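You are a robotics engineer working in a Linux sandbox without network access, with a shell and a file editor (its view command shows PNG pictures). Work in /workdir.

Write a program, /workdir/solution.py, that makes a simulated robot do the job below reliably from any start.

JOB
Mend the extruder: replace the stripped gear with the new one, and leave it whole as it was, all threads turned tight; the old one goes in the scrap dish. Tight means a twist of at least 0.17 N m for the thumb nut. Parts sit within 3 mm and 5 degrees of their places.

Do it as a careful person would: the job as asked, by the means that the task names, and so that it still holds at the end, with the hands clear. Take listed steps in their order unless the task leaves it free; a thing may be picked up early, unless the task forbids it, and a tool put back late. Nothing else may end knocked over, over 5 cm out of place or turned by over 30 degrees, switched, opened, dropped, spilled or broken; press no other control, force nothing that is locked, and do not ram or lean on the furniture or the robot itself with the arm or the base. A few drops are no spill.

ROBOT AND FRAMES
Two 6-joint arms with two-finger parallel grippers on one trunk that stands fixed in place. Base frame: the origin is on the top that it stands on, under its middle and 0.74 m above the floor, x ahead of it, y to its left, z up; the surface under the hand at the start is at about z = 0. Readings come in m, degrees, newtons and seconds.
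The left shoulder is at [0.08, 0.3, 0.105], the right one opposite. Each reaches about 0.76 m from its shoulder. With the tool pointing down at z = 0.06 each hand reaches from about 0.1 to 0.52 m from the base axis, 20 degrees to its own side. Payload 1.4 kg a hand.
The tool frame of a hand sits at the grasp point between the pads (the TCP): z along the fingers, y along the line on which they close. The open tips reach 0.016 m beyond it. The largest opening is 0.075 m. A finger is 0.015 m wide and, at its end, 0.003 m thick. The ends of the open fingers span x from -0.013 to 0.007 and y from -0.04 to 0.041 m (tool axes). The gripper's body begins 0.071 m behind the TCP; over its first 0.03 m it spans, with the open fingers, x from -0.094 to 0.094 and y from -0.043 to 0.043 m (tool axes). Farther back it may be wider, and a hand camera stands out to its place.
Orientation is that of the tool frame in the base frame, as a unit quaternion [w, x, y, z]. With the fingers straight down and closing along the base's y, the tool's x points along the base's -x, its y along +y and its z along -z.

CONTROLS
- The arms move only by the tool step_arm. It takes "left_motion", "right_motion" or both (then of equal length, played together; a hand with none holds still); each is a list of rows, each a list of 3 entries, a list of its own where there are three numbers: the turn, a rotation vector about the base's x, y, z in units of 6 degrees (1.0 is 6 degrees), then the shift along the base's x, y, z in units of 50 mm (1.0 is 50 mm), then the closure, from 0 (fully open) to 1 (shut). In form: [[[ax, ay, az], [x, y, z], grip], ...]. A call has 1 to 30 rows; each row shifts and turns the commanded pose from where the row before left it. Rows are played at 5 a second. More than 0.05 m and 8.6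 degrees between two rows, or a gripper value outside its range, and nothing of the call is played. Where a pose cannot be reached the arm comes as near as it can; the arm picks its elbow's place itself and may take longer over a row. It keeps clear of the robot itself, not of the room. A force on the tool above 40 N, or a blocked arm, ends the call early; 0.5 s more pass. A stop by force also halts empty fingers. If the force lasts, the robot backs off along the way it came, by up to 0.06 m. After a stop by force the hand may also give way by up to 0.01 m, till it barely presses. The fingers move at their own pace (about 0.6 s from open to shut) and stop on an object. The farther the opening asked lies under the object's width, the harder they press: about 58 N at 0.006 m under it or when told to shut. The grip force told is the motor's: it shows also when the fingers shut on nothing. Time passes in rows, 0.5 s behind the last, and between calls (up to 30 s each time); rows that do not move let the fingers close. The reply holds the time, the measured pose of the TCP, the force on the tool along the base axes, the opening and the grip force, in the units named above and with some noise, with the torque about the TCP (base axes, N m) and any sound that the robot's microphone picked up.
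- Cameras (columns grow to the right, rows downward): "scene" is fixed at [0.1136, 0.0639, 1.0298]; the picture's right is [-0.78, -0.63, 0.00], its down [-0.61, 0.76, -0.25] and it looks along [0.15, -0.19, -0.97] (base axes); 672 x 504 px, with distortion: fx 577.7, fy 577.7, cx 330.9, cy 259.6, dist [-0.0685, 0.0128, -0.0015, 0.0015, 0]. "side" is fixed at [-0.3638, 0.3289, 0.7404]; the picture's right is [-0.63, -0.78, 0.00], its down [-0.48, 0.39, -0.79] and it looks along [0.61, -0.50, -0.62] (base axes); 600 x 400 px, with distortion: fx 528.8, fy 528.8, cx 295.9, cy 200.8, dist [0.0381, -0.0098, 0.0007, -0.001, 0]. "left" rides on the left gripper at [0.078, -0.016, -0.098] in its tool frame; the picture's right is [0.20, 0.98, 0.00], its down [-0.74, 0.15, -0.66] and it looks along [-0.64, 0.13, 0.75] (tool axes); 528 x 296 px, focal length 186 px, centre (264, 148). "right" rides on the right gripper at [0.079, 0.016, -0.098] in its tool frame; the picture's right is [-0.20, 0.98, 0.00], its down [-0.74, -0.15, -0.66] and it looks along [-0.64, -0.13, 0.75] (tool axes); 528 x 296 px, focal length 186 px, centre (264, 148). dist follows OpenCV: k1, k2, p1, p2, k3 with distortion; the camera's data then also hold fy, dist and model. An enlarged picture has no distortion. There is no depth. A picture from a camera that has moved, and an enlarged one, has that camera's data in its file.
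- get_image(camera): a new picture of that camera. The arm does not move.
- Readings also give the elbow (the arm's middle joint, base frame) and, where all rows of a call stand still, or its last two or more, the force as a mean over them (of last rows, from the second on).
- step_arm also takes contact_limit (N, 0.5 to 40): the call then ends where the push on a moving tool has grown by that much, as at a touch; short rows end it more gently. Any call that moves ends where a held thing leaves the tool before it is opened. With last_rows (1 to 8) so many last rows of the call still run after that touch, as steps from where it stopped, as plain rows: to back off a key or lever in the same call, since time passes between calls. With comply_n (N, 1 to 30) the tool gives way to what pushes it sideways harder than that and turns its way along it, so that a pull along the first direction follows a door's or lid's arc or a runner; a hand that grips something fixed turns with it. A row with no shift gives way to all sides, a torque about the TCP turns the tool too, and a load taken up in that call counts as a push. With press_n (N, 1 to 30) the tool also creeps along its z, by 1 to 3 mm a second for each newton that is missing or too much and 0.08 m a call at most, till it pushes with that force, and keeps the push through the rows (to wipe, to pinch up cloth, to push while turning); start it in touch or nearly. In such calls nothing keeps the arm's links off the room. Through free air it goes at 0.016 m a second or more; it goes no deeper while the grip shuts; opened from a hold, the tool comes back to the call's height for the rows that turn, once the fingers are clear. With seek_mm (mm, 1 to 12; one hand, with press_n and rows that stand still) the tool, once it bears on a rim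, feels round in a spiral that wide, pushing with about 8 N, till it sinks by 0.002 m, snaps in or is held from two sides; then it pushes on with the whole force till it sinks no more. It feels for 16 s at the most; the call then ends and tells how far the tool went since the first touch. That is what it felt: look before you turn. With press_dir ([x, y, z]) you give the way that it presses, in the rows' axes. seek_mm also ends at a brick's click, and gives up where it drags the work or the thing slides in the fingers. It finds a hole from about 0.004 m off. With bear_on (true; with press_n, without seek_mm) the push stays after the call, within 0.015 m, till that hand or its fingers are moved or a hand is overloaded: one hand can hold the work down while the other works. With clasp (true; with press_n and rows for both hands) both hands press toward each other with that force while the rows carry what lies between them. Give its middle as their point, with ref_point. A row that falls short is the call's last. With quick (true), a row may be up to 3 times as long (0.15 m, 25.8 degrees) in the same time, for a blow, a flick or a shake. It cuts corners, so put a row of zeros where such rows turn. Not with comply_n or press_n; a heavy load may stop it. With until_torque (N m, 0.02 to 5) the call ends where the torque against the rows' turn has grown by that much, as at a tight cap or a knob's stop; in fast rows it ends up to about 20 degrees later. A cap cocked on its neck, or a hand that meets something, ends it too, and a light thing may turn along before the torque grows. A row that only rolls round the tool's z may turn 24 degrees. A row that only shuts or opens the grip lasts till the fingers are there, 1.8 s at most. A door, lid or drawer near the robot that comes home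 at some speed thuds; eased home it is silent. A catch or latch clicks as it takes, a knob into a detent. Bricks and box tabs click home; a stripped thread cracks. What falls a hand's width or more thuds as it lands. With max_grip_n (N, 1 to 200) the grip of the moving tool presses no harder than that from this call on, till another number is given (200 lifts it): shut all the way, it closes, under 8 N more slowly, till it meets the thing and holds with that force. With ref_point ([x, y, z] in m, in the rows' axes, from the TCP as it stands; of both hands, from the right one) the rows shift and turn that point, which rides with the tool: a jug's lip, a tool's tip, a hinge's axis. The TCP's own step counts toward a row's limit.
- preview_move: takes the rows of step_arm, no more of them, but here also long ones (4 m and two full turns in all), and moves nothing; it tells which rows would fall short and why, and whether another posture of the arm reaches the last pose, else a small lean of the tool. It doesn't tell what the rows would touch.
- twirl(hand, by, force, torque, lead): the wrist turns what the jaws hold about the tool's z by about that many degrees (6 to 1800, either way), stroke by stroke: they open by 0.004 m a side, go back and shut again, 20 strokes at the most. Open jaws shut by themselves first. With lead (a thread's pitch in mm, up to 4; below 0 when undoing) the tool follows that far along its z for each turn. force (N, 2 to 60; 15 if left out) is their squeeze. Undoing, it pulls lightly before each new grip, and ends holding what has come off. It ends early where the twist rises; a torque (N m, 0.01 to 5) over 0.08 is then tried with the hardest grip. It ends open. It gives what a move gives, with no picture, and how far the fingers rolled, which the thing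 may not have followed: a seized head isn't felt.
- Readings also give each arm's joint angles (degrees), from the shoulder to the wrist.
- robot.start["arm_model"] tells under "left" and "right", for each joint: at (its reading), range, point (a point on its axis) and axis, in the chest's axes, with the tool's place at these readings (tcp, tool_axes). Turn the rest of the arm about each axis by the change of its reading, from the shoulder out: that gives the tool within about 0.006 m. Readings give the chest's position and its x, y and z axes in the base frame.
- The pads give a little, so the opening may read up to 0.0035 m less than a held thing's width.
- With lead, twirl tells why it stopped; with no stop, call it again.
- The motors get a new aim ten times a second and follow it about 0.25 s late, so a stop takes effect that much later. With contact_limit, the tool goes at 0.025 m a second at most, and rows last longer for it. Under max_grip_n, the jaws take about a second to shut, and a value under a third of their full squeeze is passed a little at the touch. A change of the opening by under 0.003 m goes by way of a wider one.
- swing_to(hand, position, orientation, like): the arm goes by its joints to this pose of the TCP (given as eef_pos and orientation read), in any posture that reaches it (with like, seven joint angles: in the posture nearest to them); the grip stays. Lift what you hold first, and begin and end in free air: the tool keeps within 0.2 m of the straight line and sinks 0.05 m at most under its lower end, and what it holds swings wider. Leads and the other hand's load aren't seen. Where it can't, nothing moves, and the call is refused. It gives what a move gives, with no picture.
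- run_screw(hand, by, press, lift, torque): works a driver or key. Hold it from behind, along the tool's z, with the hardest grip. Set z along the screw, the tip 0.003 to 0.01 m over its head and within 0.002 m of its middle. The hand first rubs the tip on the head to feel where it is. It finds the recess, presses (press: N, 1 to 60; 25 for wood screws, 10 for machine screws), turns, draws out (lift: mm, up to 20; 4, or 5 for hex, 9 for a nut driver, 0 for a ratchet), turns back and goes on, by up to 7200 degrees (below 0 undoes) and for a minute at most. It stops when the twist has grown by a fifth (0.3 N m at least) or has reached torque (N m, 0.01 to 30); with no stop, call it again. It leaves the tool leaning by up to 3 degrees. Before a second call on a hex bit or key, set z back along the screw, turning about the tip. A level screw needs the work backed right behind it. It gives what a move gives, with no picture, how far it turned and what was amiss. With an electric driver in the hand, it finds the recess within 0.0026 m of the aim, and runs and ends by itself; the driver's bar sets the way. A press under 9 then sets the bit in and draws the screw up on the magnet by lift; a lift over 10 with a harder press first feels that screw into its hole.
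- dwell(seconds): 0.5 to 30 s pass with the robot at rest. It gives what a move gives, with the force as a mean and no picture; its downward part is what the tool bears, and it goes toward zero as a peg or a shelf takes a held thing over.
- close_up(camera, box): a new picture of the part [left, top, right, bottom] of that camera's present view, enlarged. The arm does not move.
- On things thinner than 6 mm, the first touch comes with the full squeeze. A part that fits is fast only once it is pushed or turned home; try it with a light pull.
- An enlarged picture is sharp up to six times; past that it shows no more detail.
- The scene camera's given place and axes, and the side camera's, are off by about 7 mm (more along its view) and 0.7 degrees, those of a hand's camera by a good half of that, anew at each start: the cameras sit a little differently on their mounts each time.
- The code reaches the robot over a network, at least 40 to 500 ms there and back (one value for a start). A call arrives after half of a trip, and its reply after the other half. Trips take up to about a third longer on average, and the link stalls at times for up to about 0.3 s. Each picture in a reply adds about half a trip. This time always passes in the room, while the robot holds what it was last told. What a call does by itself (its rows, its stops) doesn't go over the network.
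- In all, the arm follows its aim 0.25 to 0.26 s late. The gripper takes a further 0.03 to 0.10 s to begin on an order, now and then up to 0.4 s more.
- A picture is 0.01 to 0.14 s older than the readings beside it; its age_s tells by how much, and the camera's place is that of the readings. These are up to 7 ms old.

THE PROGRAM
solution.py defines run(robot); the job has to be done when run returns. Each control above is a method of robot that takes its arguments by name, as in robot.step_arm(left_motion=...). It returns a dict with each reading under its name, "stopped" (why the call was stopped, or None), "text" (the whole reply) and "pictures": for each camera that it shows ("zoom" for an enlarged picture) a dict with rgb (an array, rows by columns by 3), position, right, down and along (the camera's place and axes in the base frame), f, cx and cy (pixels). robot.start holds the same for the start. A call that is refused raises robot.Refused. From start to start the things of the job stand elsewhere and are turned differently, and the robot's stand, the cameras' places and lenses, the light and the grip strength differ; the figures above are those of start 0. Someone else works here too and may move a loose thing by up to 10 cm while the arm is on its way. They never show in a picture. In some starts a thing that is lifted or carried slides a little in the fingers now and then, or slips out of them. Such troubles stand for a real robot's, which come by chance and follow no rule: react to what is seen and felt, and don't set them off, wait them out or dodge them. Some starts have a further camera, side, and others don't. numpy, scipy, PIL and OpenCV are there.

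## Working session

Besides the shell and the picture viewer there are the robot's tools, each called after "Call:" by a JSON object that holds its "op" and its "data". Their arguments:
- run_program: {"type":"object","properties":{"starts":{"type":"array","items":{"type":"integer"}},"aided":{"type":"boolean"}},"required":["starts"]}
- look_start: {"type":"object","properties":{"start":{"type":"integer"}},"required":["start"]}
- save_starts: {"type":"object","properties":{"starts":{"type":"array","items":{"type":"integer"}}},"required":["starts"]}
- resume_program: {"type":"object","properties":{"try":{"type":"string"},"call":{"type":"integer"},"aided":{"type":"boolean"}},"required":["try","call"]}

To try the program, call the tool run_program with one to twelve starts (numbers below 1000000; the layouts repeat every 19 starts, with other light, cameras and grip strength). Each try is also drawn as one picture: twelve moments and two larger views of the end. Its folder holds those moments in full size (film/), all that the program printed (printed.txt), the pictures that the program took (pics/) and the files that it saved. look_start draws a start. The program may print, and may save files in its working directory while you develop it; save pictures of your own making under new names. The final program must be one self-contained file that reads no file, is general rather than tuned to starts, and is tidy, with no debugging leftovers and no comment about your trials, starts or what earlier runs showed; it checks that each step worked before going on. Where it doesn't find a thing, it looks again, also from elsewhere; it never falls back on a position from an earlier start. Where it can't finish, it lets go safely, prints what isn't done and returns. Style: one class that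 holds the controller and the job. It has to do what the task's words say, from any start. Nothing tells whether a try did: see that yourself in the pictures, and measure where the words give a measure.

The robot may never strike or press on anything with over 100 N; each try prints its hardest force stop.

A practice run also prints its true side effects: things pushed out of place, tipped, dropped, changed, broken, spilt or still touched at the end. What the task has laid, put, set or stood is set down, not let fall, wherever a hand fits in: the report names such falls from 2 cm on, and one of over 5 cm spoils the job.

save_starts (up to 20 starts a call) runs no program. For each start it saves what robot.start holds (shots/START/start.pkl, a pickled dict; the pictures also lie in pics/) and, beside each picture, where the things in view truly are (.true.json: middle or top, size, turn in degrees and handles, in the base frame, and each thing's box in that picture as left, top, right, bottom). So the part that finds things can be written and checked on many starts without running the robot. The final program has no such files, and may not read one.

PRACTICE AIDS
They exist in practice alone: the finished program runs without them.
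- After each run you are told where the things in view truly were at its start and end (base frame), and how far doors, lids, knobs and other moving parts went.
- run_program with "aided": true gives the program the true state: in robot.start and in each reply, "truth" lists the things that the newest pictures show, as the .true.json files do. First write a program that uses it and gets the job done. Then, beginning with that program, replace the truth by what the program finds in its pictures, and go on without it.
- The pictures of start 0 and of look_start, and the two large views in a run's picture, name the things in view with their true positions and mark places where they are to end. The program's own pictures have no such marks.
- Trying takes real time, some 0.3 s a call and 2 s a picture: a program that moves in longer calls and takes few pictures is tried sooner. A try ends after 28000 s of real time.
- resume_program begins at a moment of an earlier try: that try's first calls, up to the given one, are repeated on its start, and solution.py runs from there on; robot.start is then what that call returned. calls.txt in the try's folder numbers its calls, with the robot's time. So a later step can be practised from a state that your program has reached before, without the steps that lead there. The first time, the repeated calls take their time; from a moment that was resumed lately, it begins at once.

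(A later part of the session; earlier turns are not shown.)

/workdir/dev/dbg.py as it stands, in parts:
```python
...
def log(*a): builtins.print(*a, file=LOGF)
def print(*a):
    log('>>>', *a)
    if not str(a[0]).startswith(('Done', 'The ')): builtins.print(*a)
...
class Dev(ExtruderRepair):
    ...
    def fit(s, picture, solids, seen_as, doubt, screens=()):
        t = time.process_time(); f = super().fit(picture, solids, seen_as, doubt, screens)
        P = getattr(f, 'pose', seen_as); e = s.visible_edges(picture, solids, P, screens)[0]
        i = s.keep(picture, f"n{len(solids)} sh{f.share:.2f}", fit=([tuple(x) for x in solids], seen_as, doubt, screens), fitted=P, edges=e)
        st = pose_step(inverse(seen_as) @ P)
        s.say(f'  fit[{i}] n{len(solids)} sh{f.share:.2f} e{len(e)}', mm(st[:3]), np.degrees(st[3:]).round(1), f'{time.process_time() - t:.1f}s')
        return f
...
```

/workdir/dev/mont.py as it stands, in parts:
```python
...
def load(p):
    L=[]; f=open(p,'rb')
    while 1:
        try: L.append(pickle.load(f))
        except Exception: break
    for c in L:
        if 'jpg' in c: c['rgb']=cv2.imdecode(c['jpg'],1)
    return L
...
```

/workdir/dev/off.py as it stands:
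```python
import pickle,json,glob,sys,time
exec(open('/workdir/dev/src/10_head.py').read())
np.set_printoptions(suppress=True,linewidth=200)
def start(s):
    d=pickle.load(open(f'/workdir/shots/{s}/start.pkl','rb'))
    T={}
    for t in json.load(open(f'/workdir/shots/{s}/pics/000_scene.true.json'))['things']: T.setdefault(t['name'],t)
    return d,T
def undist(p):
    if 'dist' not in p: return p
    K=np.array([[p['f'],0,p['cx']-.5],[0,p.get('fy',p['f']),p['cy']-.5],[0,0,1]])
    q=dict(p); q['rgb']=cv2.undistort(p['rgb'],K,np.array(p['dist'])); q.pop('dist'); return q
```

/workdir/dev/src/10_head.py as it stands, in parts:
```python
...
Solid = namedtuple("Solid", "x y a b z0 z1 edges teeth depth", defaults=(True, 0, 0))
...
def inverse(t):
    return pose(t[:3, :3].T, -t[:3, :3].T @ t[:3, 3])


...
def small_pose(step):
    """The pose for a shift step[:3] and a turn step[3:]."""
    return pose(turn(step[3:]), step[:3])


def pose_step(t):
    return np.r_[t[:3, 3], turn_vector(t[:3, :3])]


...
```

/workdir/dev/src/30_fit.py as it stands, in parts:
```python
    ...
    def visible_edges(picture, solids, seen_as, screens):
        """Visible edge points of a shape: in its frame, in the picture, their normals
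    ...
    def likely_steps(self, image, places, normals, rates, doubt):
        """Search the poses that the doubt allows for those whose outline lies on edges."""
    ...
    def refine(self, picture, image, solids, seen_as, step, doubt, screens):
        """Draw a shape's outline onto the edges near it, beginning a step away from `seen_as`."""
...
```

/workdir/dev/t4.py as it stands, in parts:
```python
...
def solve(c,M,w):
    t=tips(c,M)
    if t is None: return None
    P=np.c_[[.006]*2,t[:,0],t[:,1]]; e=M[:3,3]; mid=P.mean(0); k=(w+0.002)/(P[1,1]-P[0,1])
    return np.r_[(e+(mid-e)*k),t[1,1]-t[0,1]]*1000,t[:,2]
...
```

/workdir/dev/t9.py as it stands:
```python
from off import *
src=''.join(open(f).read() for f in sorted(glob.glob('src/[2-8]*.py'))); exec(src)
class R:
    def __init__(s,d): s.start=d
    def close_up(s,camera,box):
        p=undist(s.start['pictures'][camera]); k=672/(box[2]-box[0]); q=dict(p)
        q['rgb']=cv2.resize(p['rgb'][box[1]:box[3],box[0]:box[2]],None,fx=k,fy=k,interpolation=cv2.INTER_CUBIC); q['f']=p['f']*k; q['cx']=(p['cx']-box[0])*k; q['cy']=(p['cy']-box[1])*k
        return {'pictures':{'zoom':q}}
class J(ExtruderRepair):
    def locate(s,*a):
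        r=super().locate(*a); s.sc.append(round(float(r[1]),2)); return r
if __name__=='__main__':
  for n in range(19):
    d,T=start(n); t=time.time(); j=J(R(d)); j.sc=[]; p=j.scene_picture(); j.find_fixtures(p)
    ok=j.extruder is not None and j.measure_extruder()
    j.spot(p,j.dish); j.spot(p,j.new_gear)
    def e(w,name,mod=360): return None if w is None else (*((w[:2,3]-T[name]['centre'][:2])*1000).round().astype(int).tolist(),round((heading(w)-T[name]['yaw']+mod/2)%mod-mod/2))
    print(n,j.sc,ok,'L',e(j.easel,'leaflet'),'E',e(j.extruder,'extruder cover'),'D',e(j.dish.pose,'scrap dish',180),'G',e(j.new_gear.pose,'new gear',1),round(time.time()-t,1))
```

```bash
cd /workdir/dev; cat dbg.py; cat mont.py; cat t20.py; ls ../runs | tail -30; grep -n -i "sight\|calib\|Trouble" ../runs/030_start337/log.txt | head -50
```

```text
import pickle, time, os, traceback
import builtins
LOGF = open('log.txt', 'w', buffering=1)
def log(*a): builtins.print(*a, file=LOGF)
def print(*a):
    log('>>>', *a)
    if not str(a[0]).startswith(('Done', 'The ')): builtins.print(*a)
np.set_printoptions(suppress=True, linewidth=200, legacy='1.25')
def mm(v): return (np.asarray(v) * 1000).round(1)
class Spy:
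    def __init__(s, robot, job, start=None):
        s._r = robot; s._j = job; s.start = start or robot.start; s.Refused = robot.Refused; s.n = 0; s.true = {}; s.t = 0
    def __getattr__(s, name):
        def f(**k):
            s.n += 1
            r = getattr(s._r, name)(**k)
            s.t = r.get('time', s.t)
            tr = r.get('truth')
            if isinstance(tr, dict): tr = tr.get('things')
            seen = {}
            for t in tr or []:
                key = t['name'] + '#' * seen.get(t['name'], 0); seen[t['name']] = seen.get(t['name'], 0) + 1
                c = np.array(t.get('centre', (0, 0, 0)))
                if t['name'] == 'thumb nut':
                    old = [v for k2, v in s.true.items() if k2.startswith('thumb nut')]
                    if any(np.linalg.norm(v - c) < 0.0008 for v in old): continue
                if key not in s.true or np.linalg.norm(s.true[key] - c) > 0.0008:
                    log(f'      TRUE {key}', mm(c), {k2: v for k2, v in t.items() if k2 in ('yaw', 'tilt', 'tipped')}); s.true[key] = c
            return r
        return f
class Dev(ExtruderRepair):
    def __init__(s, robot, ck=None):
        s.pics = open('log.pkl', 'wb'); s.np = 0; s.depth = 0; s.last = None
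        d = pickle.load(open(ck, 'rb')) if ck else None
        super().__init__(Spy(robot, s, d.pop('start') if ck else None))
        if ck:
            s.robot.n = d.pop('n'); s.__dict__.update(d)
            for p in s.parts: p.kind = PARTS[p.name][0]; p.solids = p.kind.solids; p.__dict__.setdefault("fell", False); p.__dict__.setdefault("lean", 0)
            s.dish.solids = DISH_WALLS
    def say(s, *a): log(f'#{s.robot.n} {s.robot.t:.0f}s' + ' ' * s.depth, *a)
    def keep(s, picture, tag, **k):
        c = {q: v for q, v in picture.items() if q not in ('rgb', 'truth')} | k | {'tag': f'#{s.robot.n} {tag}', 'jpg': cv2.imencode('.jpg', picture['rgb'], [1, 95])[1]}
        pickle.dump(c, s.pics); s.pics.flush(); s.np += 1; return s.np - 1
    def play(s, arm, steps, rest=0, **o):
        try: return super().play(arm, steps, rest, **o)
        finally:
            l = s.state; h = arm.name; T = s.tool(arm)
            if 'seek_mm' in o: log('SEEK', l['stopped'], '|', [x for x in l['text'].split('\n') if not x.startswith(('left_', 'right_', 'chest', 'left ', 'right '))])
            ex = {k: v for k, v in l.items() if not (k.startswith(('left_', 'right_', 'chest', 'left joints', 'right joints')) or k in ('text', 'time', 'pictures', 'stopped', 'truth'))}
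            s.say(f"  . {h[0]}{len(steps)}", mm(T[:3, 3]), f"y{heading(T):.0f} t{tilt(T):.1f}", 'F', l.get(h + '_mean force', l[h + '_wrist_force']), 'Tz', l[h + '_ft_torque'][2], 'w', l[h + '_width'], round(l[h + '_finger_force']), l['stopped'] or '', ex or '')
    def fit(s, picture, solids, seen_as, doubt, screens=()):
        t = time.process_time(); f = super().fit(picture, solids, seen_as, doubt, screens)
        P = getattr(f, 'pose', seen_as); e = s.visible_edges(picture, solids, P, screens)[0]
        i = s.keep(picture, f"n{len(solids)} sh{f.share:.2f}", fit=([tuple(x) for x in solids], seen_as, doubt, screens), fitted=P, edges=e)
        st = pose_step(inverse(seen_as) @ P)
        s.say(f'  fit[{i}] n{len(solids)} sh{f.share:.2f} e{len(e)}', mm(st[:3]), np.degrees(st[3:]).round(1), f'{time.process_time() - t:.1f}s')
        return f
    def locate(s, picture, *a):
        w, sc = super().locate(picture, *a)
        if picture is not s.last: s.last = picture; s.lasti = s.keep(picture, 'locate')
        s.say(f'  locate[{s.lasti}] {sc:.2f}', None if w is None else (mm(w[:2, 3]), round(heading(w)))); return w, sc
    def hand_picture(s, *a):
        s.hp = super().hand_picture(*a); return s.hp
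    def find_fingertips(s, arm):
        ok = super().find_fingertips(arm); i = s.keep(s.hp, 'tips')
        s.say(f'tips[{i}]', arm.name, ok, mm((arm.mount - arm.nominal_mount)[:3, 3])); return ok
    def sight_held(s, arm):
        super().sight_held(arm); T = arm.holds.in_hand
        s.say('  held', mm(T[:3, 3]), 'axis', np.degrees(T[:2, 2]).round(1), 'at', mm((s.tool(arm) @ T)[:3, 3]))
    def attempt(s, step, *parts):
        s.ckpt(f'{s.robot.n}'); return super().attempt(step, *parts)
    def ckpt(s, name):
        log('CKPT', name)
        def plain(p): return p
        keep = [(p, p.kind, p.solids) for p in (*s.parts, s.dish)]
        for p, _, _ in keep: p.kind = p.solids = None
        pickle.dump({k: v for k, v in s.__dict__.items() if k not in ('robot', 'pics', 'np', 'depth', 'last', 'hp')} | {'n': s.robot.n, 'start': dict(s.robot.start)}, open(f'ck_{name}.pkl', 'wb'))
        for p, k, so in keep: p.kind, p.solids = k, so
def _wrap(name):
    f = getattr(ExtruderRepair, name)
    def g(s, *a, **k):
        s.say(name, *[getattr(x, 'name', None) or (mm(x[:3, 3]) if isinstance(x, np.ndarray) and x.shape == (4, 4) else round(x, 4) if isinstance(x, float) else '') for x in a]); s.depth += 1
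        try: r = f(s, *a, **k)
        finally: s.depth -= 1
        if r is not None and not isinstance(r, SimpleNamespace): s.say(' ', name, '->', round(r, 4) if isinstance(r, float) else r, *[f'raised {x.raised * 1000:.1f}' for x in a if hasattr(x, 'raised')])
        return r
    setattr(Dev, name, g)
for _n in 'calibrate reach_round take_hold let_go pick_up set_down park fetch draw_off unscrew screw_down tighten line_up find_pin held_height lead_on lower sight_mounted find look_round swing go_round stand_up sight_fallen back_off take_off scrap put_on'.split():
    if hasattr(ExtruderRepair, _n): _wrap(_n)
import sys,pickle,cv2,numpy as np
def mont(ims,path,cols=3,w=660,labels=None):
    out=[]
    for i,im in enumerate(ims):
        h=int(w*296/528)
        k=min(w/im.shape[1],h/im.shape[0]); a=cv2.resize(im,None,fx=k,fy=k,interpolation=cv2.INTER_AREA if k<1 else cv2.INTER_LINEAR)
        c=np.zeros((h,w,3),np.uint8); c[:a.shape[0],:a.shape[1]]=a[:h,:w]
        if labels: cv2.putText(c,str(labels[i]),(4,16),0,0.55,(0,255,255),2)
        out.append(c)
    while len(out)%cols: out.append(out[0]*0)
    cv2.imwrite(path,np.vstack([np.hstack(out[i:i+cols]) for i in range(0,len(out),cols)]))
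def load(p):
    L=[]; f=open(p,'rb')
    while 1:
        try: L.append(pickle.load(f))
        except Exception: break
    for c in L:
        if 'jpg' in c: c['rgb']=cv2.imdecode(c['jpg'],1)
    return L
if __name__=='__main__':
    L=load(sys.argv[1])
    idx=eval(sys.argv[2]) if len(sys.argv)>2 else range(len(L))
    idx=[i for i in idx if i<len(L)]
    cols=int(sys.argv[3]) if len(sys.argv)>3 else 3
    def dr(c):
        im=cv2.resize(c['rgb'][:,:,::-1],None,fx=2,fy=2,interpolation=cv2.INTER_CUBIC)
        for u in c.get('edges',[]): cv2.circle(im,(int(u[0]*2+1),int(u[1]*2+1)),1,(255,0,255),-1)
        return im
    mont([dr(L[i]) for i in idx],'/tmp/m1.png',cols,min(900,1800//cols),[f"{i} {L[i]['tag']}" for i in idx])
from t9 import *
from mont import *
L=load('../runs/018_start15/log.pkl'); ims=[]
for i in (57,58,59):
    c=L[i]; m=colours(c); ims+= [c['rgb'][:,:,::-1].copy(), (np.dstack([m['white'],m['table'],m['warm']])*255).astype(np.uint8)]
    if 'fitted' in c:
        pl=pixels(c,apply(c['fitted'],pattern(GEAR.solids[0],0.008)[0])); print(i,sample(m['white'],pl[None]).mean(), np.median(sample(c['rgb'].astype(np.float32),pl[None])[0],0), np.median(c['rgb'][m['table']>0],0))
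mont(ims,'/tmp/m1.png',2,480)
021_start116
021_start119
021_start126
021_start127
021_start128
021_start130
021_start132
021_start143
025_start116
025_start126
025_start143
025_start304
025_start313
025_start315
025_start319
025_start321
026_start315
027_start315
028_start315
029_start315
030_start143
030_start325
030_start326
030_start328
030_start330
030_start331
030_start337
030_start339
030_start341
030_start346
23:#4 5s calibrate left
32:>>> Trouble: the left camera does not make out the extruder.
44:#16 26s calibrate left
53:>>> Trouble: the left camera does not make out the extruder.
65:#28 47s calibrate left
74:>>> Trouble: the left camera does not make out the extruder.
86:#40 68s calibrate left
95:>>> Trouble: the left camera does not make out the extruder.
107:#52 88s calibrate left
193:#98 172s   sight_mounted left first thumb nut
196:#100 172s     sight_mounted -> True raised 0.4
207:#108 204s   sight_mounted left first thumb nut
210:#110 204s     sight_mounted -> True raised 1.9
220:#118 236s   sight_mounted left first thumb nut
223:#120 236s     sight_mounted -> True raised 3.1
240:#131 272s   sight_mounted left first thumb nut
243:#133 272s     sight_mounted -> True raised 4.5
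302:#162 329s   sight_mounted left second thumb nut
305:#164 329s     sight_mounted -> True raised 0.3
316:#172 361s   sight_mounted left second thumb nut
319:#174 361s     sight_mounted -> True raised 1.6
329:#182 393s   sight_mounted left second thumb nut
332:#184 393s     sight_mounted -> True raised 3.1
351:#196 430s   sight_mounted left second thumb nut
354:#198 430s     sight_mounted -> True raised 4.8
611:#328 634s  sight_mounted left new gear
614:#330 634s    sight_mounted -> True raised -0.1
714:#384 713s  sight_mounted left cover
717:#386 713s    sight_mounted -> True raised 0.3
793:#423 770s   sight_mounted left first thumb nut
796:#425 770s     sight_mounted -> True raised 3.2
807:#433 802s   sight_mounted left first thumb nut
810:#435 802s     sight_mounted -> True raised 1.5
820:#443 835s   sight_mounted left first thumb nut
823:#445 835s     sight_mounted -> True raised -0.2
834:#453 867s   sight_mounted left first thumb nut
837:#455 867s     sight_mounted -> True raised -1.6
840:#457 877s   sight_mounted left first thumb nut
843:#459 877s     sight_mounted -> True raised -1.7
858:#470 892s  sight_mounted left first thumb nut
861:#472 892s    sight_mounted -> True raised -1.4
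884:>>> Trouble: the second thumb nut slipped out of the fingers.
887:>>> Trouble: the left hand was stopped in row 1 (left hand): the held thing left the tool; the commanded pose is now the measured one.
899:#492 922s    sight_fallen left second thumb nut
1006:#534 982s   sight_mounted left second thumb nut
1009:#536 982s     sight_mounted -> True raised 3.9
1020:#544 1015s   sight_mounted left second thumb nut
1023:#546 1015s     sight_mounted -> True raised 2.4
1033:#554 1050s   sight_mounted left second thumb nut
1036:#556 1050s     sight_mounted -> True raised 0.9
```

```bash
cd /workdir/dev; sed -n 1,130p ../runs/030_start337/log.txt | cut -c1-170 | grep -v TRUE; cat t9.py | head -20; sed -n 1000,1075p ../runs/030_start337/log.txt | cut -c1-150 | grep -n "sight_mounted ->\|tight"; tail -5 ../runs/030_start337/log.txt
```

```text
CKPT 0
#0 0s go_round left [262.8 354.4 160. ]
#1 2s    . l4 [264.6 353.3 159.3] y15 t0.3 F [0.91, 0.11, 0.3] Tz 0.01 w 0.075 0  
#1 2s go_round right [ 262.8 -354.4  160. ]
#2 5s    . r8 [ 262.2 -352.9  159.3] y-15 t0.3 F [1.47, -0.3, 0.05] Tz -0.06 w 0.075 0  
#3 5s   locate[0] 0.71 (array([249.1, 107.7]), 90)
#4 5s   fit[1] n24 sh1.00 e915 [ 2.3  0.7 -0.1] [ 0.6 -1.  -0.1] 0.9s
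#4 5s   locate[0] 0.33 (array([389.1,  47.3]), -98)
#4 5s   locate[0] 0.60 (array([469.3, 124.5]), -90)
#4 5s   fit[2] n1 sh0.99 e777 [-57.    5.5  -1.7] [ 2.3 -6.6 -2.7] 0.3s
#4 5s   locate[0] 0.81 (array([ 260.8, -197.9]), -90)
#4 5s   locate[0] 0.95 (array([256.5, -40.9]), -46)
#4 5s calibrate left
#4 5s  go_round left [262.8 354.4 160. ]
#5 9s     . l1 [263.1 354.  159.9] y15 t0.2 F [0.46, -0.03, 0.39] Tz 0.0 w 0.075 0  
#6 9s  tips[3] left True [ 2.7 -0.8 -5.1]
#6 9s  go_round left [249.8 105.4 165. ]
#7 13s     . l12 [245.4 107.6 166.9] y-46 t3.4 F [-0.82, 0.87, -0.5] Tz 0.01 w 0.075 0  
#8 13s    fit[4] n24 sh0.59 e635 [-17.  -21.    7.6] [ 1.  -2.   1.5] 1.5s
#9 13s    fit[5] n24 sh0.59 e634 [-17.6 -21.2   7.6] [ 1.  -1.7  1.5] 1.4s
#10 13s    fit[6] n24 sh0.57 e626 [-20.1 -22.    8.2] [ 0.7 -0.3  2.1] 1.6s
>>> Trouble: the left camera does not make out the extruder.
#10 13s back_off 
#11 20s    . l1 [245.6 107.5 166.9] y-46 t3.4 F [-0.43, 0.65, -0.3] Tz 0.01 w 0.075 0  
#12 21s    . l0 [245.6 107.5 166.9] y-46 t3.4 F [-0.65, 0.11, -0.17] Tz -0.02 w 0.075 0  
#13 23s    . l2 [247.7 105.5 175. ] y-46 t4.0 F [-1.49, 1.58, -1.4] Tz 0.03 w 0.075 0  
#13 23s go_round left [262.8 354.4 160. ]
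#14 26s    . l12 [265.4 356.2 160.8] y14 t0.9 F [1.46, 0.76, 1.42] Tz 0.03 w 0.075 0  
#15 26s   locate[7] 0.71 (array([249.3, 107.6]), -89)
#16 26s   fit[8] n24 sh1.00 e915 [ 2.3  0.5 -0.1] [ 0.6 -1.  -0.7] 0.7s
#16 26s   locate[7] 0.33 (array([389.2,  47.3]), -98)
#16 26s   locate[7] 0.59 (array([468. , 125.8]), -90)
#16 26s   fit[9] n1 sh0.99 e775 [-55.8   6.1  -3.4] [ 2.3 -6.9 -2.8] 0.2s
#16 26s calibrate left
#16 26s  go_round left [262.8 354.4 160. ]
#17 30s     . l1 [260.6 354.9 161. ] y15 t0.2 F [2.0, 0.1, 1.22] Tz -0.02 w 0.075 0  
#18 30s  tips[10] left True [ 2.6 -0.7 -5. ]
#18 30s  go_round left [249.8 105.4 165. ]
#19 34s     . l12 [246.6 105.4 163.8] y-45 t4.0 F [-1.46, 0.89, -1.38] Tz 0.02 w 0.075 0  
#20 34s    fit[11] n24 sh0.57 e609 [-20.1 -24.1   8.8] [-0.8 -0.9  1.8] 1.0s
#21 34s    fit[12] n24 sh0.53 e636 [-19.5 -20.3  -2.6] [0.2 0.2 1.8] 1.2s
#22 34s    fit[13] n24 sh0.53 e637 [-18.  -20.1  -2.6] [ 0.2 -1.   1.6] 1.4s
>>> Trouble: the left camera does not make out the extruder.
#22 34s back_off 
#23 40s    . l1 [246.9 105.2 163.9] y-45 t4.0 F [-0.74, 1.0, -0.85] Tz 0.01 w 0.075 0  
#24 41s    . l0 [246.9 105.2 163.9] y-45 t4.0 F [-0.83, 1.0, -0.66] Tz -0.01 w 0.075 0  
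#25 43s    . l2 [249.7 102.7 173.4] y-46 t4.7 F [-1.06, 1.76, -1.41] Tz 0.0 w 0.075 0  
#25 43s go_round left [262.8 354.4 160. ]
#26 47s    . l13 [264.  355.8 159.4] y15 t0.2 F [1.6, 0.45, 0.65] Tz 0.03 w 0.075 0  
#27 47s   locate[14] 0.70 (array([249.4, 107.5]), 91)
#28 47s   fit[15] n24 sh1.00 e915 [ 2.1  0.4 -0. ] [ 0.6 -1.  -0.6] 0.8s
#28 47s   locate[14] 0.33 (array([389.4,  47.2]), -97)
#28 47s   locate[14] 0.59 (array([463.6, 129.1]), -89)
#28 47s   fit[16] n1 sh0.99 e779 [-52.5   8.8  -7. ] [ 2.3 -7.2 -3. ] 0.3s
#28 47s calibrate left
#28 47s  go_round left [262.8 354.4 160. ]
#29 51s     . l1 [263.6 354.9 160.2] y15 t0.2 F [1.48, 0.51, 0.78] Tz -0.01 w 0.075 0  
#30 51s  tips[17] left True [ 2.7 -0.7 -5.2]
#30 51s  go_round left [249.8 105.4 165. ]
#31 55s     . l12 [247.4 104.7 166.2] y-45 t3.6 F [-1.57, 1.28, -1.18] Tz -0.03 w 0.075 0  
#32 55s    fit[18] n24 sh0.57 e599 [-17.  -21.5   7.6] [ 0.9 -2.4  1.3] 1.3s
#33 55s    fit[19] n24 sh0.59 e602 [-17.1 -21.5   7.5] [ 0.8 -1.7  1.4] 1.0s
#34 55s    fit[20] n24 sh0.47 e597 [-24.4 -21.5   2.5] [0.3 2.1 1.9] 1.3s
>>> Trouble: the left camera does not make out the extruder.
#34 55s back_off 
#35 61s    . l1 [247.7 104.5 166.5] y-45 t3.7 F [-0.31, 0.29, -0.28] Tz 0.0 w 0.075 0  
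#36 62s    . l0 [247.7 104.5 166.5] y-45 t3.7 F [-0.26, 0.34, -0.53] Tz 0.0 w 0.075 0  
#37 64s    . l2 [248.9 102.9 175.8] y-45 t4.3 F [-1.41, 1.94, -1.51] Tz 0.01 w 0.075 0  
#37 64s go_round left [262.8 354.4 160. ]
#38 68s    . l13 [262.2 354.8 160.7] y15 t0.5 F [1.61, 0.81, 0.79] Tz -0.05 w 0.075 0  
#39 68s   locate[21] 0.70 (array([249.8, 108. ]), -90)
#40 68s   fit[22] n24 sh1.00 e915 [ 2.7 -0.  -0.1] [ 0.6 -1.  -0. ] 0.5s
#40 68s   locate[21] 0.33 (array([388.8,  47. ]), 82)
#40 68s   locate[21] 0.60 (array([468.7, 126.6]), -90)
#40 68s   fit[23] n1 sh0.98 e798 [-51.1  -9.1 -21.1] [ 0.7 -6.7 -2.9] 0.3s
#40 68s calibrate left
#40 68s  go_round left [262.8 354.4 160. ]
#41 71s     . l1 [262.3 355.  160.8] y15 t0.3 F [1.64, -0.03, 0.87] Tz -0.01 w 0.075 0  
#42 71s  tips[24] left True [ 2.6 -0.7 -5. ]
#42 71s  go_round left [249.8 105.4 165. ]
#43 75s     . l12 [248.9 105.3 163.7] y-45 t4.0 F [-0.48, 0.11, -0.38] Tz 0.01 w 0.075 0  
#44 75s    fit[25] n24 sh0.59 e619 [-14.7 -21.6   1. ] [-0.9 -2.   2.8] 1.1s
#45 75s    fit[26] n24 sh0.59 e590 [-18.2 -20.7   7.3] [ 0.8 -1.5  1.6] 1.3s
#46 75s    fit[27] n24 sh0.59 e592 [-18.  -20.7   7.4] [ 0.8 -1.5  1.6] 1.6s
>>> Trouble: the left camera does not make out the extruder.
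#46 75s back_off 
#47 82s    . l1 [248.8 105.2 163.6] y-45 t4.0 F [0.82, -1.16, 0.88] Tz 0.01 w 0.075 0  
#48 83s    . l0 [248.8 105.2 163.6] y-45 t4.0 F [0.91, -0.87, 1.18] Tz 0.01 w 0.075 0  
#49 84s    . l2 [250.  104.3 172.8] y-45 t4.7 F [-1.21, 0.89, -1.14] Tz 0.01 w 0.075 0  
#49 84s go_round left [262.8 354.4 160. ]
#50 88s    . l13 [264.  356.4 159.9] y15 t0.3 F [1.5, 0.54, 0.51] Tz 0.02 w 0.075 0  
#51 88s   locate[28] 0.71 (array([249.6, 107.2]), -89)
#52 88s   fit[29] n24 sh1.00 e915 [ 1.8  0.2 -0.3] [ 0.6 -1.  -0.7] 0.8s
#52 88s   locate[28] 0.33 (array([389.1,  47.1]), 83)
#52 88s   locate[28] 0.59 (array([463.4, 128.3]), -89)
#52 88s   fit[30] n1 sh0.98 e798 [-49.4  -6.2 -26. ] [ 0.7 -7.  -3.1] 0.3s
#52 88s calibrate left
#52 88s  go_round left [262.8 354.4 160. ]
#53 92s     . l1 [261.8 355.1 159.6] y15 t0.3 F [1.28, 0.07, 0.94] Tz 0.0 w 0.075 0  
#54 92s  tips[31] left True [ 2.6 -0.7 -5. ]
#54 92s  go_round left [249.8 105.4 165. ]
#55 96s     . l13 [247.  104.7 166.9] y-46 t3.7 F [-1.36, 1.08, -1.01] Tz 0.0 w 0.075 0  
#56 96s    fit[32] n24 sh0.54 e605 [-24.3 -24.    6.1] [-1.   2.5  3.4] 1.4s
#57 96s    fit[33] n24 sh0.62 e602 [-16.1 -21.7   7.1] [ 0.8 -1.9  1.3] 1.4s
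#58 96s    fit[34] n24 sh0.79 e640 [-13.9 -24.    1. ] [-2.3 -2.2  1.2] 1.2s
#58 96s  go_round left [249.8 105.4 165. ]
#59 104s     . l8 [254.8 104.2 163.5] y-1 t1.2 F [1.2, -0.87, 0.56] Tz -0.02 w 0.075 0  
#60 104s    fit[35] n24 sh0.98 e790 [-2.4  2.4  0.2] [1.2 0.1 0.3] 0.5s
#60 104s  go_round left [249.8 105.4 165. ]
#61 110s     . l15 [247.6 107.3 165.6] y-90 t2.7 F [1.31, -1.18, 1.16] Tz 0.02 w 0.075 0  
#62 110s    fit[36] n24 sh0.92 e540 [0.9 1.7 0.9] [ 1.4 -0.6 -0.2] 0.6s
#62 110s look_round
>>> Done: find the things.
CKPT 63
#63 110s take_off feed knob
#63 110s  reach_round left feed knob [249.8 114.4 112. ]
#63 110s   go_round left [249.8 114.4 137. ]
#64 115s      . l8 [248.6 113.3 139.4] y-41 t0.7 F [0.01, -0.31, 0.56] Tz -0.04 w 0.0409 0  
#65 115s     fit[37] n24 sh0.96 e759 [-0.6  1.  -0.3] [ 0.3 -0.1  0.2] 0.7s
#66 117s     . l1 [250.4 114.6 132.9] y-40 t0.3 F [-0.3, -0.27, 0.95] Tz 0.0 w 0.0409 0  
from off import *
src=''.join(open(f).read() for f in sorted(glob.glob('src/[2-8]*.py'))); exec(src)
class R:
    def __init__(s,d): s.start=d
    def close_up(s,camera,box):
        p=undist(s.start['pictures'][camera]); k=672/(box[2]-box[0]); q=dict(p)
        q['rgb']=cv2.resize(p['rgb'][box[1]:box[3],box[0]:box[2]],None,fx=k,fy=k,interpolation=cv2.INTER_CUBIC); q['f']=p['f']*k; q['cx']=(p['cx']-box[0])*k; q['cy']=(p['cy']-box[1])*k
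        return {'pictures':{'zoom':q}}
class J(ExtruderRepair):
    def locate(s,*a):
        r=super().locate(*a); s.sc.append(round(float(r[1]),2)); return r
if __name__=='__main__':
  for n in range(19):
    d,T=start(n); t=time.time(); j=J(R(d)); j.sc=[]; p=j.scene_picture(); j.find_fixtures(p)
    ok=j.extruder is not None and j.measure_extruder()
    j.spot(p,j.dish); j.spot(p,j.new_gear)
    def e(w,name,mod=360): return None if w is None else (*((w[:2,3]-T[name]['centre'][:2])*1000).round().astype(int).tolist(),round((heading(w)-T[name]['yaw']+mod/2)%mod-mod/2))
    print(n,j.sc,ok,'L',e(j.easel,'leaflet'),'E',e(j.extruder,'extruder cover'),'D',e(j.dish.pose,'scrap dish',180),'G',e(j.new_gear.pose,'new gear',1),round(time.time()-t,1))
10:#536 982s     sight_mounted -> True raised 3.9
24:#546 1015s     sight_mounted -> True raised 2.4
37:#556 1050s     sight_mounted -> True raised 0.9
51:#566 1084s     sight_mounted -> True raised -0.4
59:#572 1099s     sight_mounted -> True raised -0.8
60:#572 1099s   tighten left second thumb nut 37.1295 -132.8705
71:>>> The second thumb nut is tight, at 0.44 N m on the wrist.
72:#582 1112s     tighten -> True raised -0.8
CKPT 641
#641 1192s go_round left [262.8 354.4 160. ]
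#642 1198s    . l13 [263.9 354.9 159.3] y16 t0.8 F [1.22, 0.73, 0.58] Tz 0.03 w 0.0386 0  
#642 1198s look_round
>>> Done: draw the hands clear.
```

```bash
cd /workdir; for d in runs/0{18,21,25,30}_start*; do echo "$d: $(awk '/ calibrate /{f=1;n=0} f&&/fit\[/{n++; printf "%s ", $5; if(n>=4) f=0} /attempt|take_off/{f=0}' $d/log.txt)"; done
```

```text
runs/018_start0: sh0.92 sh0.98 sh0.82 
runs/018_start11: sh0.94 sh0.98 sh0.88 sh0.81 sh0.67 sh0.71 sh0.93 
runs/018_start15: sh0.96 sh0.97 sh0.91 
runs/018_start16: sh0.92 sh0.94 sh0.85 
runs/018_start17: sh0.96 sh0.94 sh0.98 
runs/018_start5: sh0.97 sh0.93 sh0.94 
runs/018_start7: sh0.93 sh0.97 sh0.91 
runs/018_start9: sh0.97 sh0.98 sh0.93 sh0.88 sh0.90 sh0.78 sh0.80 
runs/021_start116: 
runs/021_start119: sh0.96 sh0.97 sh0.94 sh0.82 sh0.77 sh0.73 sh0.83 
runs/021_start126: sh0.92 sh0.92 sh0.92 sh0.92 sh0.92 sh0.92 sh0.92 
runs/021_start127: sh0.97 sh0.97 sh0.90 
runs/021_start128: sh0.94 sh0.96 sh0.94 
runs/021_start130: sh0.93 sh0.92 sh0.90 
runs/021_start132: sh0.96 sh0.97 sh0.89 sh0.86 sh0.84 sh0.86 sh0.86 
runs/021_start143: sh0.93 sh0.96 sh0.91 sh0.85 sh0.79 sh0.72 sh0.86 
runs/025_start116: sh0.96 sh0.97 sh0.80 
runs/025_start126: sh0.96 sh0.97 sh0.94 
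runs/025_start143: sh0.94 sh0.97 sh0.91 sh0.84 sh0.77 sh0.72 sh0.86 
runs/025_start304: sh0.89 sh0.97 sh0.90 
runs/025_start313: sh0.96 sh0.96 sh0.93 sh0.86 sh0.86 sh0.75 sh0.81 
runs/025_start315: sh0.91 sh0.93 sh0.91 sh0.79 sh0.80 sh0.77 sh0.93 
runs/025_start319: sh0.92 sh0.98 sh0.90 
runs/025_start321: sh0.95 sh0.94 sh0.97 
runs/030_start143: sh0.93 sh0.97 sh0.90 sh0.84 sh0.76 sh0.74 sh0.84 
runs/030_start325: sh0.95 sh0.97 sh0.93 
runs/030_start326: sh0.96 sh0.95 sh0.95 sh0.84 sh0.72 sh0.81 sh0.84 
runs/030_start328: sh0.94 sh0.96 sh0.92 sh0.88 sh0.91 sh0.76 sh0.86 
runs/030_start330: sh0.95 sh0.97 sh0.93 
runs/030_start331: sh0.96 sh0.96 sh0.86 
runs/030_start337: sh0.59 sh0.59 sh0.57 sh1.00 sh0.57 sh0.53 sh0.53 sh1.00 sh0.57 sh0.59 sh0.47 sh1.00 sh0.59 sh0.59 sh0.59 sh1.00 sh0.54 sh0.62 sh0.79 sh0.98 
runs/030_start339: sh0.90 sh0.92 sh0.88 
runs/030_start341: sh0.96 sh0.96 sh0.89 sh0.84 sh0.79 sh0.85 sh0.83 
runs/030_start346: sh0.93 sh0.96 sh0.91 sh0.83 sh0.86 sh0.80 sh0.89 
```

```bash
cd /workdir/dev; cat off.py | head -30; cat > t21.py <<'EOF'
import sys,glob,re,pickle,time
from mont import load
exec(''.join(open(f).read() for f in sorted(glob.glob('src/[1-8]*.py'))))
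class Jb(ExtruderRepair):
    def __init__(s): s.random=np.random.default_rng(1)
def cases():
    out=[]
    for d in sorted(glob.glob('../runs/0[123][0158]_start*')):
        try: t=open(d+'/log.txt').read()
        except Exception: continue
        m=[int(x) for x in re.findall(r'tips\[\d+\] \w+ True.*?fit\[(\d+)\]',t,re.S)]
        if not m: continue
        L=load(d+'/log.pkl')
        for i in m:
            c=L[i]
            if 'fit' in c and len(c['fit'][0])>10:
                c=dict(c); c['run']=d[8:]+f'[{i}]'; c.pop('jpg'); out.append(c)
    return out
if __name__=='__main__':
    C=cases(); print(len(C)); j=Jb()
    for c in C:
        so,seen,doubt,scr=c['fit']; so=[Solid(*x) for x in so]
        image = cv2.GaussianBlur(c["rgb"].astype(np.float32), (0, 0), 0.8)
        best=None
        P=c['fitted']
        for k in range(3):
            f=j.fit(c,so,P,doubt*0.2,scr)
            if best is None or f.share>best.share: best=f; P=f.pose
            if best.share>0.85: break
        c['true']=best.pose; c['tshare']=best.share
        st=pose_step(inverse(seen)@best.pose)
        print(c['run'],c['tag'],round(best.share,2),(st[:3]*1000).round(),np.degrees(st[3:]).round(1),'maha',round(float(np.sqrt(st@np.linalg.solve(doubt,st))),1),'f',round(c['f']))
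    pickle.dump(C,open('/tmp/first.pkl','wb'))
EOF
OMP_NUM_THREADS=1 python3 t21.py
```

```text
import pickle,json,glob,sys,time
exec(open('/workdir/dev/src/10_head.py').read())
np.set_printoptions(suppress=True,linewidth=200)
def start(s):
    d=pickle.load(open(f'/workdir/shots/{s}/start.pkl','rb'))
    T={}
    for t in json.load(open(f'/workdir/shots/{s}/pics/000_scene.true.json'))['things']: T.setdefault(t['name'],t)
    return d,T
def undist(p):
    if 'dist' not in p: return p
    K=np.array([[p['f'],0,p['cx']-.5],[0,p.get('fy',p['f']),p['cy']-.5],[0,0,1]])
    q=dict(p); q['rgb']=cv2.undistort(p['rgb'],K,np.array(p['dist'])); q.pop('dist'); return q
61
018_start0[3] #8 n24 sh0.92 0.9 [11.  1.  4.] [ 0.2 -1.5  3.6] maha 1.3 f 353
018_start11[3] #8 n24 sh0.94 0.91 [ 5. 14.  4.] [ 3.4 -1.1 -2.2] maha 1.5 f 354
018_start11[58] #267 n14 sh0.81 0.82 [-17.   0.   5.] [ 0.   2.4 -0.3] maha 0.9 f 383
018_start15[3] #8 n24 sh0.96 0.95 [-3. 11.  5.] [ 1.8 -2.5 -0.3] maha 1.7 f 356
018_start16[4] #10 n24 sh0.92 0.89 [ 4. -5.  3.] [ 0.6 -1.3 -6.1] maha 2.0 f 343
018_start17[4] #10 n24 sh0.96 0.93 [12. -0.  1.] [ 2.1  1.1 -1. ] maha 2.0 f 353
018_start5[3] #8 n24 sh0.97 0.95 [-6.  3.  2.] [-1.4  3.4  2.5] maha 2.4 f 343
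018_start7[3] #8 n24 sh0.93 0.92 [-4. 15.  1.] [ 1.6 -1.1  0.5] maha 1.1 f 353
018_start9[3] #8 n24 sh0.97 0.97 [-0. 14.  4.] [ 1.6 -0.1 -2.6] maha 1.1 f 347
018_start9[59] #249 n14 sh0.88 0.88 [-12.  12.   5.] [1.6 1.4 3.9] maha 1.5 f 380
020_start115[3] #8 n24 sh0.95 0.94 [13.  4.  2.] [ 1.9 -1.1 -1.1] maha 1.0 f 347
020_start117[3] #8 n24 sh0.66 0.93 [19. 26.  5.] [ 1.9 -2.2 -0. ] maha 1.6 f 337
020_start117[57] #249 n14 sh0.88 0.87 [ 3. 24.  2.] [-0.4  0.5  1.4] maha 2.0 f 361
020_start118[3] #8 n24 sh0.96 0.95 [-25.  -6.   2.] [-0.5  2.1  0.6] maha 1.2 f 354
020_start118[66] #321 n14 sh0.82 0.83 [-24. -16.   6.] [-0.4  3.3 -2. ] maha 1.7 f 378
020_start119[3] #8 n24 sh0.95 0.94 [-14.   2.   2.] [-1.4  3.3  1.6] maha 2.0 f 344
020_start120[3] #8 n24 sh0.96 0.95 [0. 9. 1.] [-0.1  1.6  1.7] maha 1.4 f 342
020_start121[3] #8 n24 sh0.98 0.98 [30. 15.  2.] [ 1.5 -1.1  0. ] maha 1.9 f 348
020_start122[3] #8 n24 sh0.95 0.94 [-39.  -8.   4.] [-3.7  3.7  0.4] maha 2.6 f 349
020_start124[3] #8 n24 sh0.91 0.91 [-8. 10.  1.] [ 0.7  2.3 -4.4] maha 1.9 f 336
020_start124[62] #288 n14 sh0.86 0.87 [-3. -3.  5.] [-0.2  1.5 -1.4] maha 0.9 f 370
021_start119[3] #8 n24 sh0.96 0.95 [-14.   2.   2.] [-1.4  3.4  1.7] maha 2.0 f 345
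021_start119[53] #239 n14 sh0.82 0.84 [22.  3.  3.] [-0.1 -1.8 -0.3] maha 1.2 f 368
021_start127[3] #8 n24 sh0.97 0.95 [ 5. -2.  6.] [ 2.2 -4.5 -0.2] maha 2.8 f 358
021_start128[3] #8 n24 sh0.94 0.91 [ 16. -14.   2.] [-0.2 -1.7  0.8] maha 1.3 f 354
021_start130[3] #8 n24 sh0.93 0.92 [6. 3. 3.] [ 0.4 -1.  -6.1] maha 1.9 f 340
021_start132[3] #8 n24 sh0.96 0.94 [-22.  13.   4.] [-0.5  0.6 -1.9] maha 2.0 f 339
021_start132[61] #243 n14 sh0.86 0.87 [-30.  -3.   6.] [-1.6  3.  -1.4] maha 1.7 f 368
021_start143[3] #8 n24 sh0.93 0.91 [-7. 15.  1.] [ 0.4  2.4 -4.5] maha 2.1 f 347
021_start143[53] #222 n14 sh0.85 0.84 [-2.  3.  5.] [-0.1  2.1 -1.5] maha 1.1 f 370
025_start116[9] #14 n24 sh0.96 0.95 [-20.  10.   2.] [-1.1  1.6 -1.2] maha 1.8 f 344
025_start126[6] #8 n24 sh0.96 0.96 [-8. -0. -0.] [-3.2  0.7  4.5] maha 2.3 f 341
025_start143[4] #8 n24 sh0.94 0.93 [-7. 15.  1.] [ 0.4  2.4 -4.5] maha 2.1 f 349
025_start143[54] #237 n14 sh0.84 0.84 [-3.  3.  5.] [-0.1  2.1 -1.6] maha 1.1 f 376
025_start304[4] #8 n24 sh0.89 0.89 [  7. -18.   3.] [ 0.9 -0.7  2.9] maha 2.0 f 354
025_start313[4] #8 n24 sh0.96 0.95 [-7. -0.  3.] [ 0.9  0.3 -2. ] maha 0.9 f 344
025_start313[56] #239 n14 sh0.86 0.86 [-16.   1.   5.] [2.1 0.9 4.6] maha 1.7 f 385
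025_start315[6] #8 n24 sh0.91 0.9 [6. 1. 3.] [ 3.4 -0.3 -1.9] maha 1.9 f 352
025_start315[56] #237 n14 sh0.79 0.79 [-13. -12.   4.] [0.3 2.1 0.4] maha 1.2 f 392
025_start319[4] #8 n24 sh0.92 0.9 [23. -3.  4.] [ 1.8 -2.2 -0.6] maha 1.5 f 352
025_start321[9] #10 n24 sh0.95 0.93 [-14.   1.   1.] [ 2.2  1.5 -0.2] maha 1.4 f 361
028_start315[1] #237 n14 sh0.82 0.83 [-13. -12.   5.] [0.3 2.  0.4] maha 1.1 f 392
030_start143[4] #8 n24 sh0.93 0.91 [-7. 15.  2.] [ 0.4  2.4 -4.5] maha 2.1 f 347
030_start143[54] #241 n14 sh0.84 0.84 [-3.  3.  5.] [-0.1  2.  -1.5] maha 1.1 f 372
030_start325[13] #14 n24 sh0.95 0.95 [-17.   4.   3.] [-1.5  1.8 -2.5] maha 1.7 f 344
030_start326[4] #8 n24 sh0.96 0.94 [10.  3.  4.] [ 1.5 -2.1 -0.3] maha 1.0 f 354
030_start326[57] #236 n14 sh0.84 0.83 [-6.  3.  2.] [-0.3  1.1  1.2] maha 0.7 f 373
030_start328[6] #8 n24 sh0.94 0.92 [-26.   5.   3.] [-1.2  3.4  1.9] maha 1.9 f 345
030_start328[56] #247 n14 sh0.88 0.88 [10.  4.  3.] [-0.6 -2.1  0.5] maha 1.4 f 366
030_start330[4] #8 n24 sh0.95 0.93 [ 6. -2.  1.] [ 2.1 -0.3  0.3] maha 1.3 f 356
030_start331[4] #8 n24 sh0.96 0.95 [-18. -21.   3.] [-4.2  3.  -0.3] maha 2.1 f 347
030_start337[4] #8 n24 sh0.59 0.94 [-15. -21.   2.] [-0.7 -2.2  1.4] maha 2.6 f 356
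030_start337[11] #20 n24 sh0.57 0.94 [-15. -20.   1.] [-0.8 -2.2  1.4] maha 2.4 f 358
030_start337[18] #32 n24 sh0.57 0.94 [-14. -21.   2.] [-0.8 -2.2  1.3] maha 2.2 f 361
030_start337[25] #44 n24 sh0.59 0.94 [-15. -20.   2.] [-0.7 -2.3  1.4] maha 2.1 f 359
030_start337[32] #56 n24 sh0.54 0.94 [-14. -21.   1.] [-0.8 -2.1  1.3] maha 1.9 f 361
030_start339[4] #8 n24 sh0.90 0.89 [15. -9.  3.] [-0.  -1.  -6.9] maha 2.3 f 352
030_start341[7] #8 n24 sh0.96 0.96 [9. 0. 4.] [-0.5  0.7 -1.9] maha 1.6 f 337
030_start341[61] #241 n14 sh0.84 0.85 [  2. -15.   5.] [-1.6  2.9 -1. ] maha 2.0 f 367
030_start346[4] #8 n24 sh0.93 0.93 [-6.  4.  2.] [-0.7  2.  -0. ] maha 1.4 f 344
030_start346[54] #244 n14 sh0.83 0.85 [-5. -8.  7.] [-1.3  3.2 -3. ] maha 1.8 f 391
```

```bash
cd /workdir/dev; cat > t22.py <<'EOF'
from t21 import *
C=pickle.load(open('/tmp/first.pkl','rb'))
def fit2(self, picture, solids, seen_as, doubt, screens, plan):
    image = cv2.GaussianBlur(picture["rgb"].astype(np.float32), (0, 0), 0.8)
    best = SimpleNamespace(share=0.0, merit=-np.inf, pose=seen_as); out=[]
    for width in plan:
        start = pose_step(inverse(seen_as)@best.pose) if width<1 else np.zeros(6)
        places, normals, rates = self.visible_edges(picture, solids, seen_as @ small_pose(start), screens)
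        for step in [np.zeros(6), *self.likely_steps(image, places, normals, rates, doubt*width**2)]:
            best = max(best, self.refine(picture, image, solids, seen_as, start+step, doubt, screens), key=lambda f:f.merit)
        if best.share>0.85: break
    return best
j=Jb(); plan=eval(sys.argv[1]); rng=np.random.default_rng(5); res=[]; t=time.time()
for c in C:
    so,seen,doubt,scr=c['fit']; so=[Solid(*x) for x in so]
    for k in range(3):
        d=np.linalg.cholesky(doubt)@rng.normal(0,1.25,6)
        f=fit2(j,c,so,c['true']@inverse(small_pose(d)),doubt,scr,plan)
        e=pose_step(inverse(c['true'])@f.pose); ok=np.linalg.norm(e[:3])<0.002 and np.linalg.norm(e[3:])<0.025
        res.append((ok,f.share,c['tshare'],np.linalg.norm(e[:3])))
r=np.array(res); print(plan,'ok',r[:,0].mean().round(3),'wrong shares',sorted((round(a,2),round(b,2),round(d*1000)) for o,a,b,d in res if not o),round(time.time()-t))
EOF
(OMP_NUM_THREADS=1 python3 t22.py "(1,1)" & OMP_NUM_THREADS=1 python3 t22.py "(1,0.5,1,0.5)"; wait)
```

```text
(1, 1) ok 0.601 wrong shares [(np.float64(0.19), np.float64(0.94), 19), (np.float64(0.22), np.float64(0.79), 51), (np.float64(0.22), np.float64(0.88), 17), (np.float64(0.24), np.float64(0.84), 68), (np.float64(0.25), np.float64(0.94), 11), (np.float64(0.27), np.float64(0.89), 10), (np.float64(0.27), np.float64(0.91), 12), (np.float64(0.29), np.float64(0.88), 64), (np.float64(0.29), np.float64(0.91), 30), (np.float64(0.3), np.float64(0.96), 12), (np.float64(0.31), np.float64(0.95), 15), (np.float64(0.32), np.float64(0.93), 10), (np.float64(0.33), np.float64(0.95), 10), (np.float64(0.34), np.float64(0.89), 3), (np.float64(0.35), np.float64(0.94), 8), (np.float64(0.36), np.float64(0.84), 8), (np.float64(0.37), np.float64(0.94), 3), (np.float64(0.38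), np.float64(0.98), 79), (np.float64(0.43), np.float64(0.83), 5), (np.float64(0.44), np.float64(0.86), 7), (np.float64(0.44), np.float64(0.9), 4), (np.float64(0.44), np.float64(0.93), 6), (np.float64(0.45), np.float64(0.92), 6), (np.float64(0.46), np.float64(0.94), 7), (np.float64(0.47), np.float64(0.94), 12), (np.float64(0.48), np.float64(0.92), 7), (np.float64(0.5), np.float64(0.82), 13), (np.float64(0.5), np.float64(0.86), 1), (np.float64(0.5), np.float64(0.88), 27), (np.float64(0.5), np.float64(0.9), 3), (np.float64(0.51), np.float64(0.84), 16), (np.float64(0.51), np.float64(0.87), 16), (np.float64(0.53), np.float64(0.88), 14), (np.float64(0.53), np.float64(0.94), 12), (np.float64(0.54), np.float64(0.85), 68), (np.float64(0.54), np.float64(0.95), 2), (np.float64(0.55), np.float64(0.95), 5), (np.float64(0.56), np.float64(0.89), 10), (np.float64(0.56), np.float64(0.91), 3), (np.float64(0.56), np.float64(0.93), 9), (np.float64(0.56), np.float64(0.95), 12), (np.float64(0.57), np.float64(0.94), 6), (np.float64(0.58), np.float64(0.87), 1), (np.float64(0.58), np.float64(0.94), 10), (np.float64(0.59), np.float64(0.9), 1), (np.float64(0.59), np.float64(0.9), 13), (np.float64(0.59), np.float64(0.95), 6), (np.float64(0.59), np.float64(0.95), 13), (np.float64(0.6), np.float64(0.95), 7), (np.float64(0.61), np.float64(0.91), 7), (np.float64(0.61), np.float64(0.94), 8), (np.float64(0.63), np.float64(0.91), 4), (np.float64(0.63), np.float64(0.93), 7), (np.float64(0.63), np.float64(0.95), 7), (np.float64(0.63), np.float64(0.95), 21), (np.float64(0.63), np.float64(0.98), 5), (np.float64(0.65), np.float64(0.95), 0), (np.float64(0.66), np.float64(0.83), 9), (np.float64(0.66), np.float64(0.9), 6), (np.float64(0.66), np.float64(0.93), 5), (np.float64(0.66), np.float64(0.94), 9), (np.float64(0.66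), np.float64(0.97), 0), (np.float64(0.67), np.float64(0.94), 11), (np.float64(0.67), np.float64(0.96), 7), (np.float64(0.68), np.float64(0.87), 123), (np.float64(0.68), np.float64(0.95), 6), (np.float64(0.68), np.float64(0.97), 20), (np.float64(0.69), np.float64(0.92), 4), (np.float64(0.7), np.float64(0.83), 2), (np.float64(0.7), np.float64(0.94), 2), (np.float64(0.72), np.float64(0.85), 5), (np.float64(0.74), np.float64(0.83), 5), (np.float64(0.76), np.float64(0.85), 5)] 188
(1, 0.5, 1, 0.5) ok 0.967 wrong shares [(np.float64(0.39), np.float64(0.84), 70), (np.float64(0.4), np.float64(0.98), 66), (np.float64(0.41), np.float64(0.88), 39), (np.float64(0.43), np.float64(0.96), 4), (np.float64(0.67), np.float64(0.85), 3), (np.float64(0.68), np.float64(0.87), 123)] 225
```

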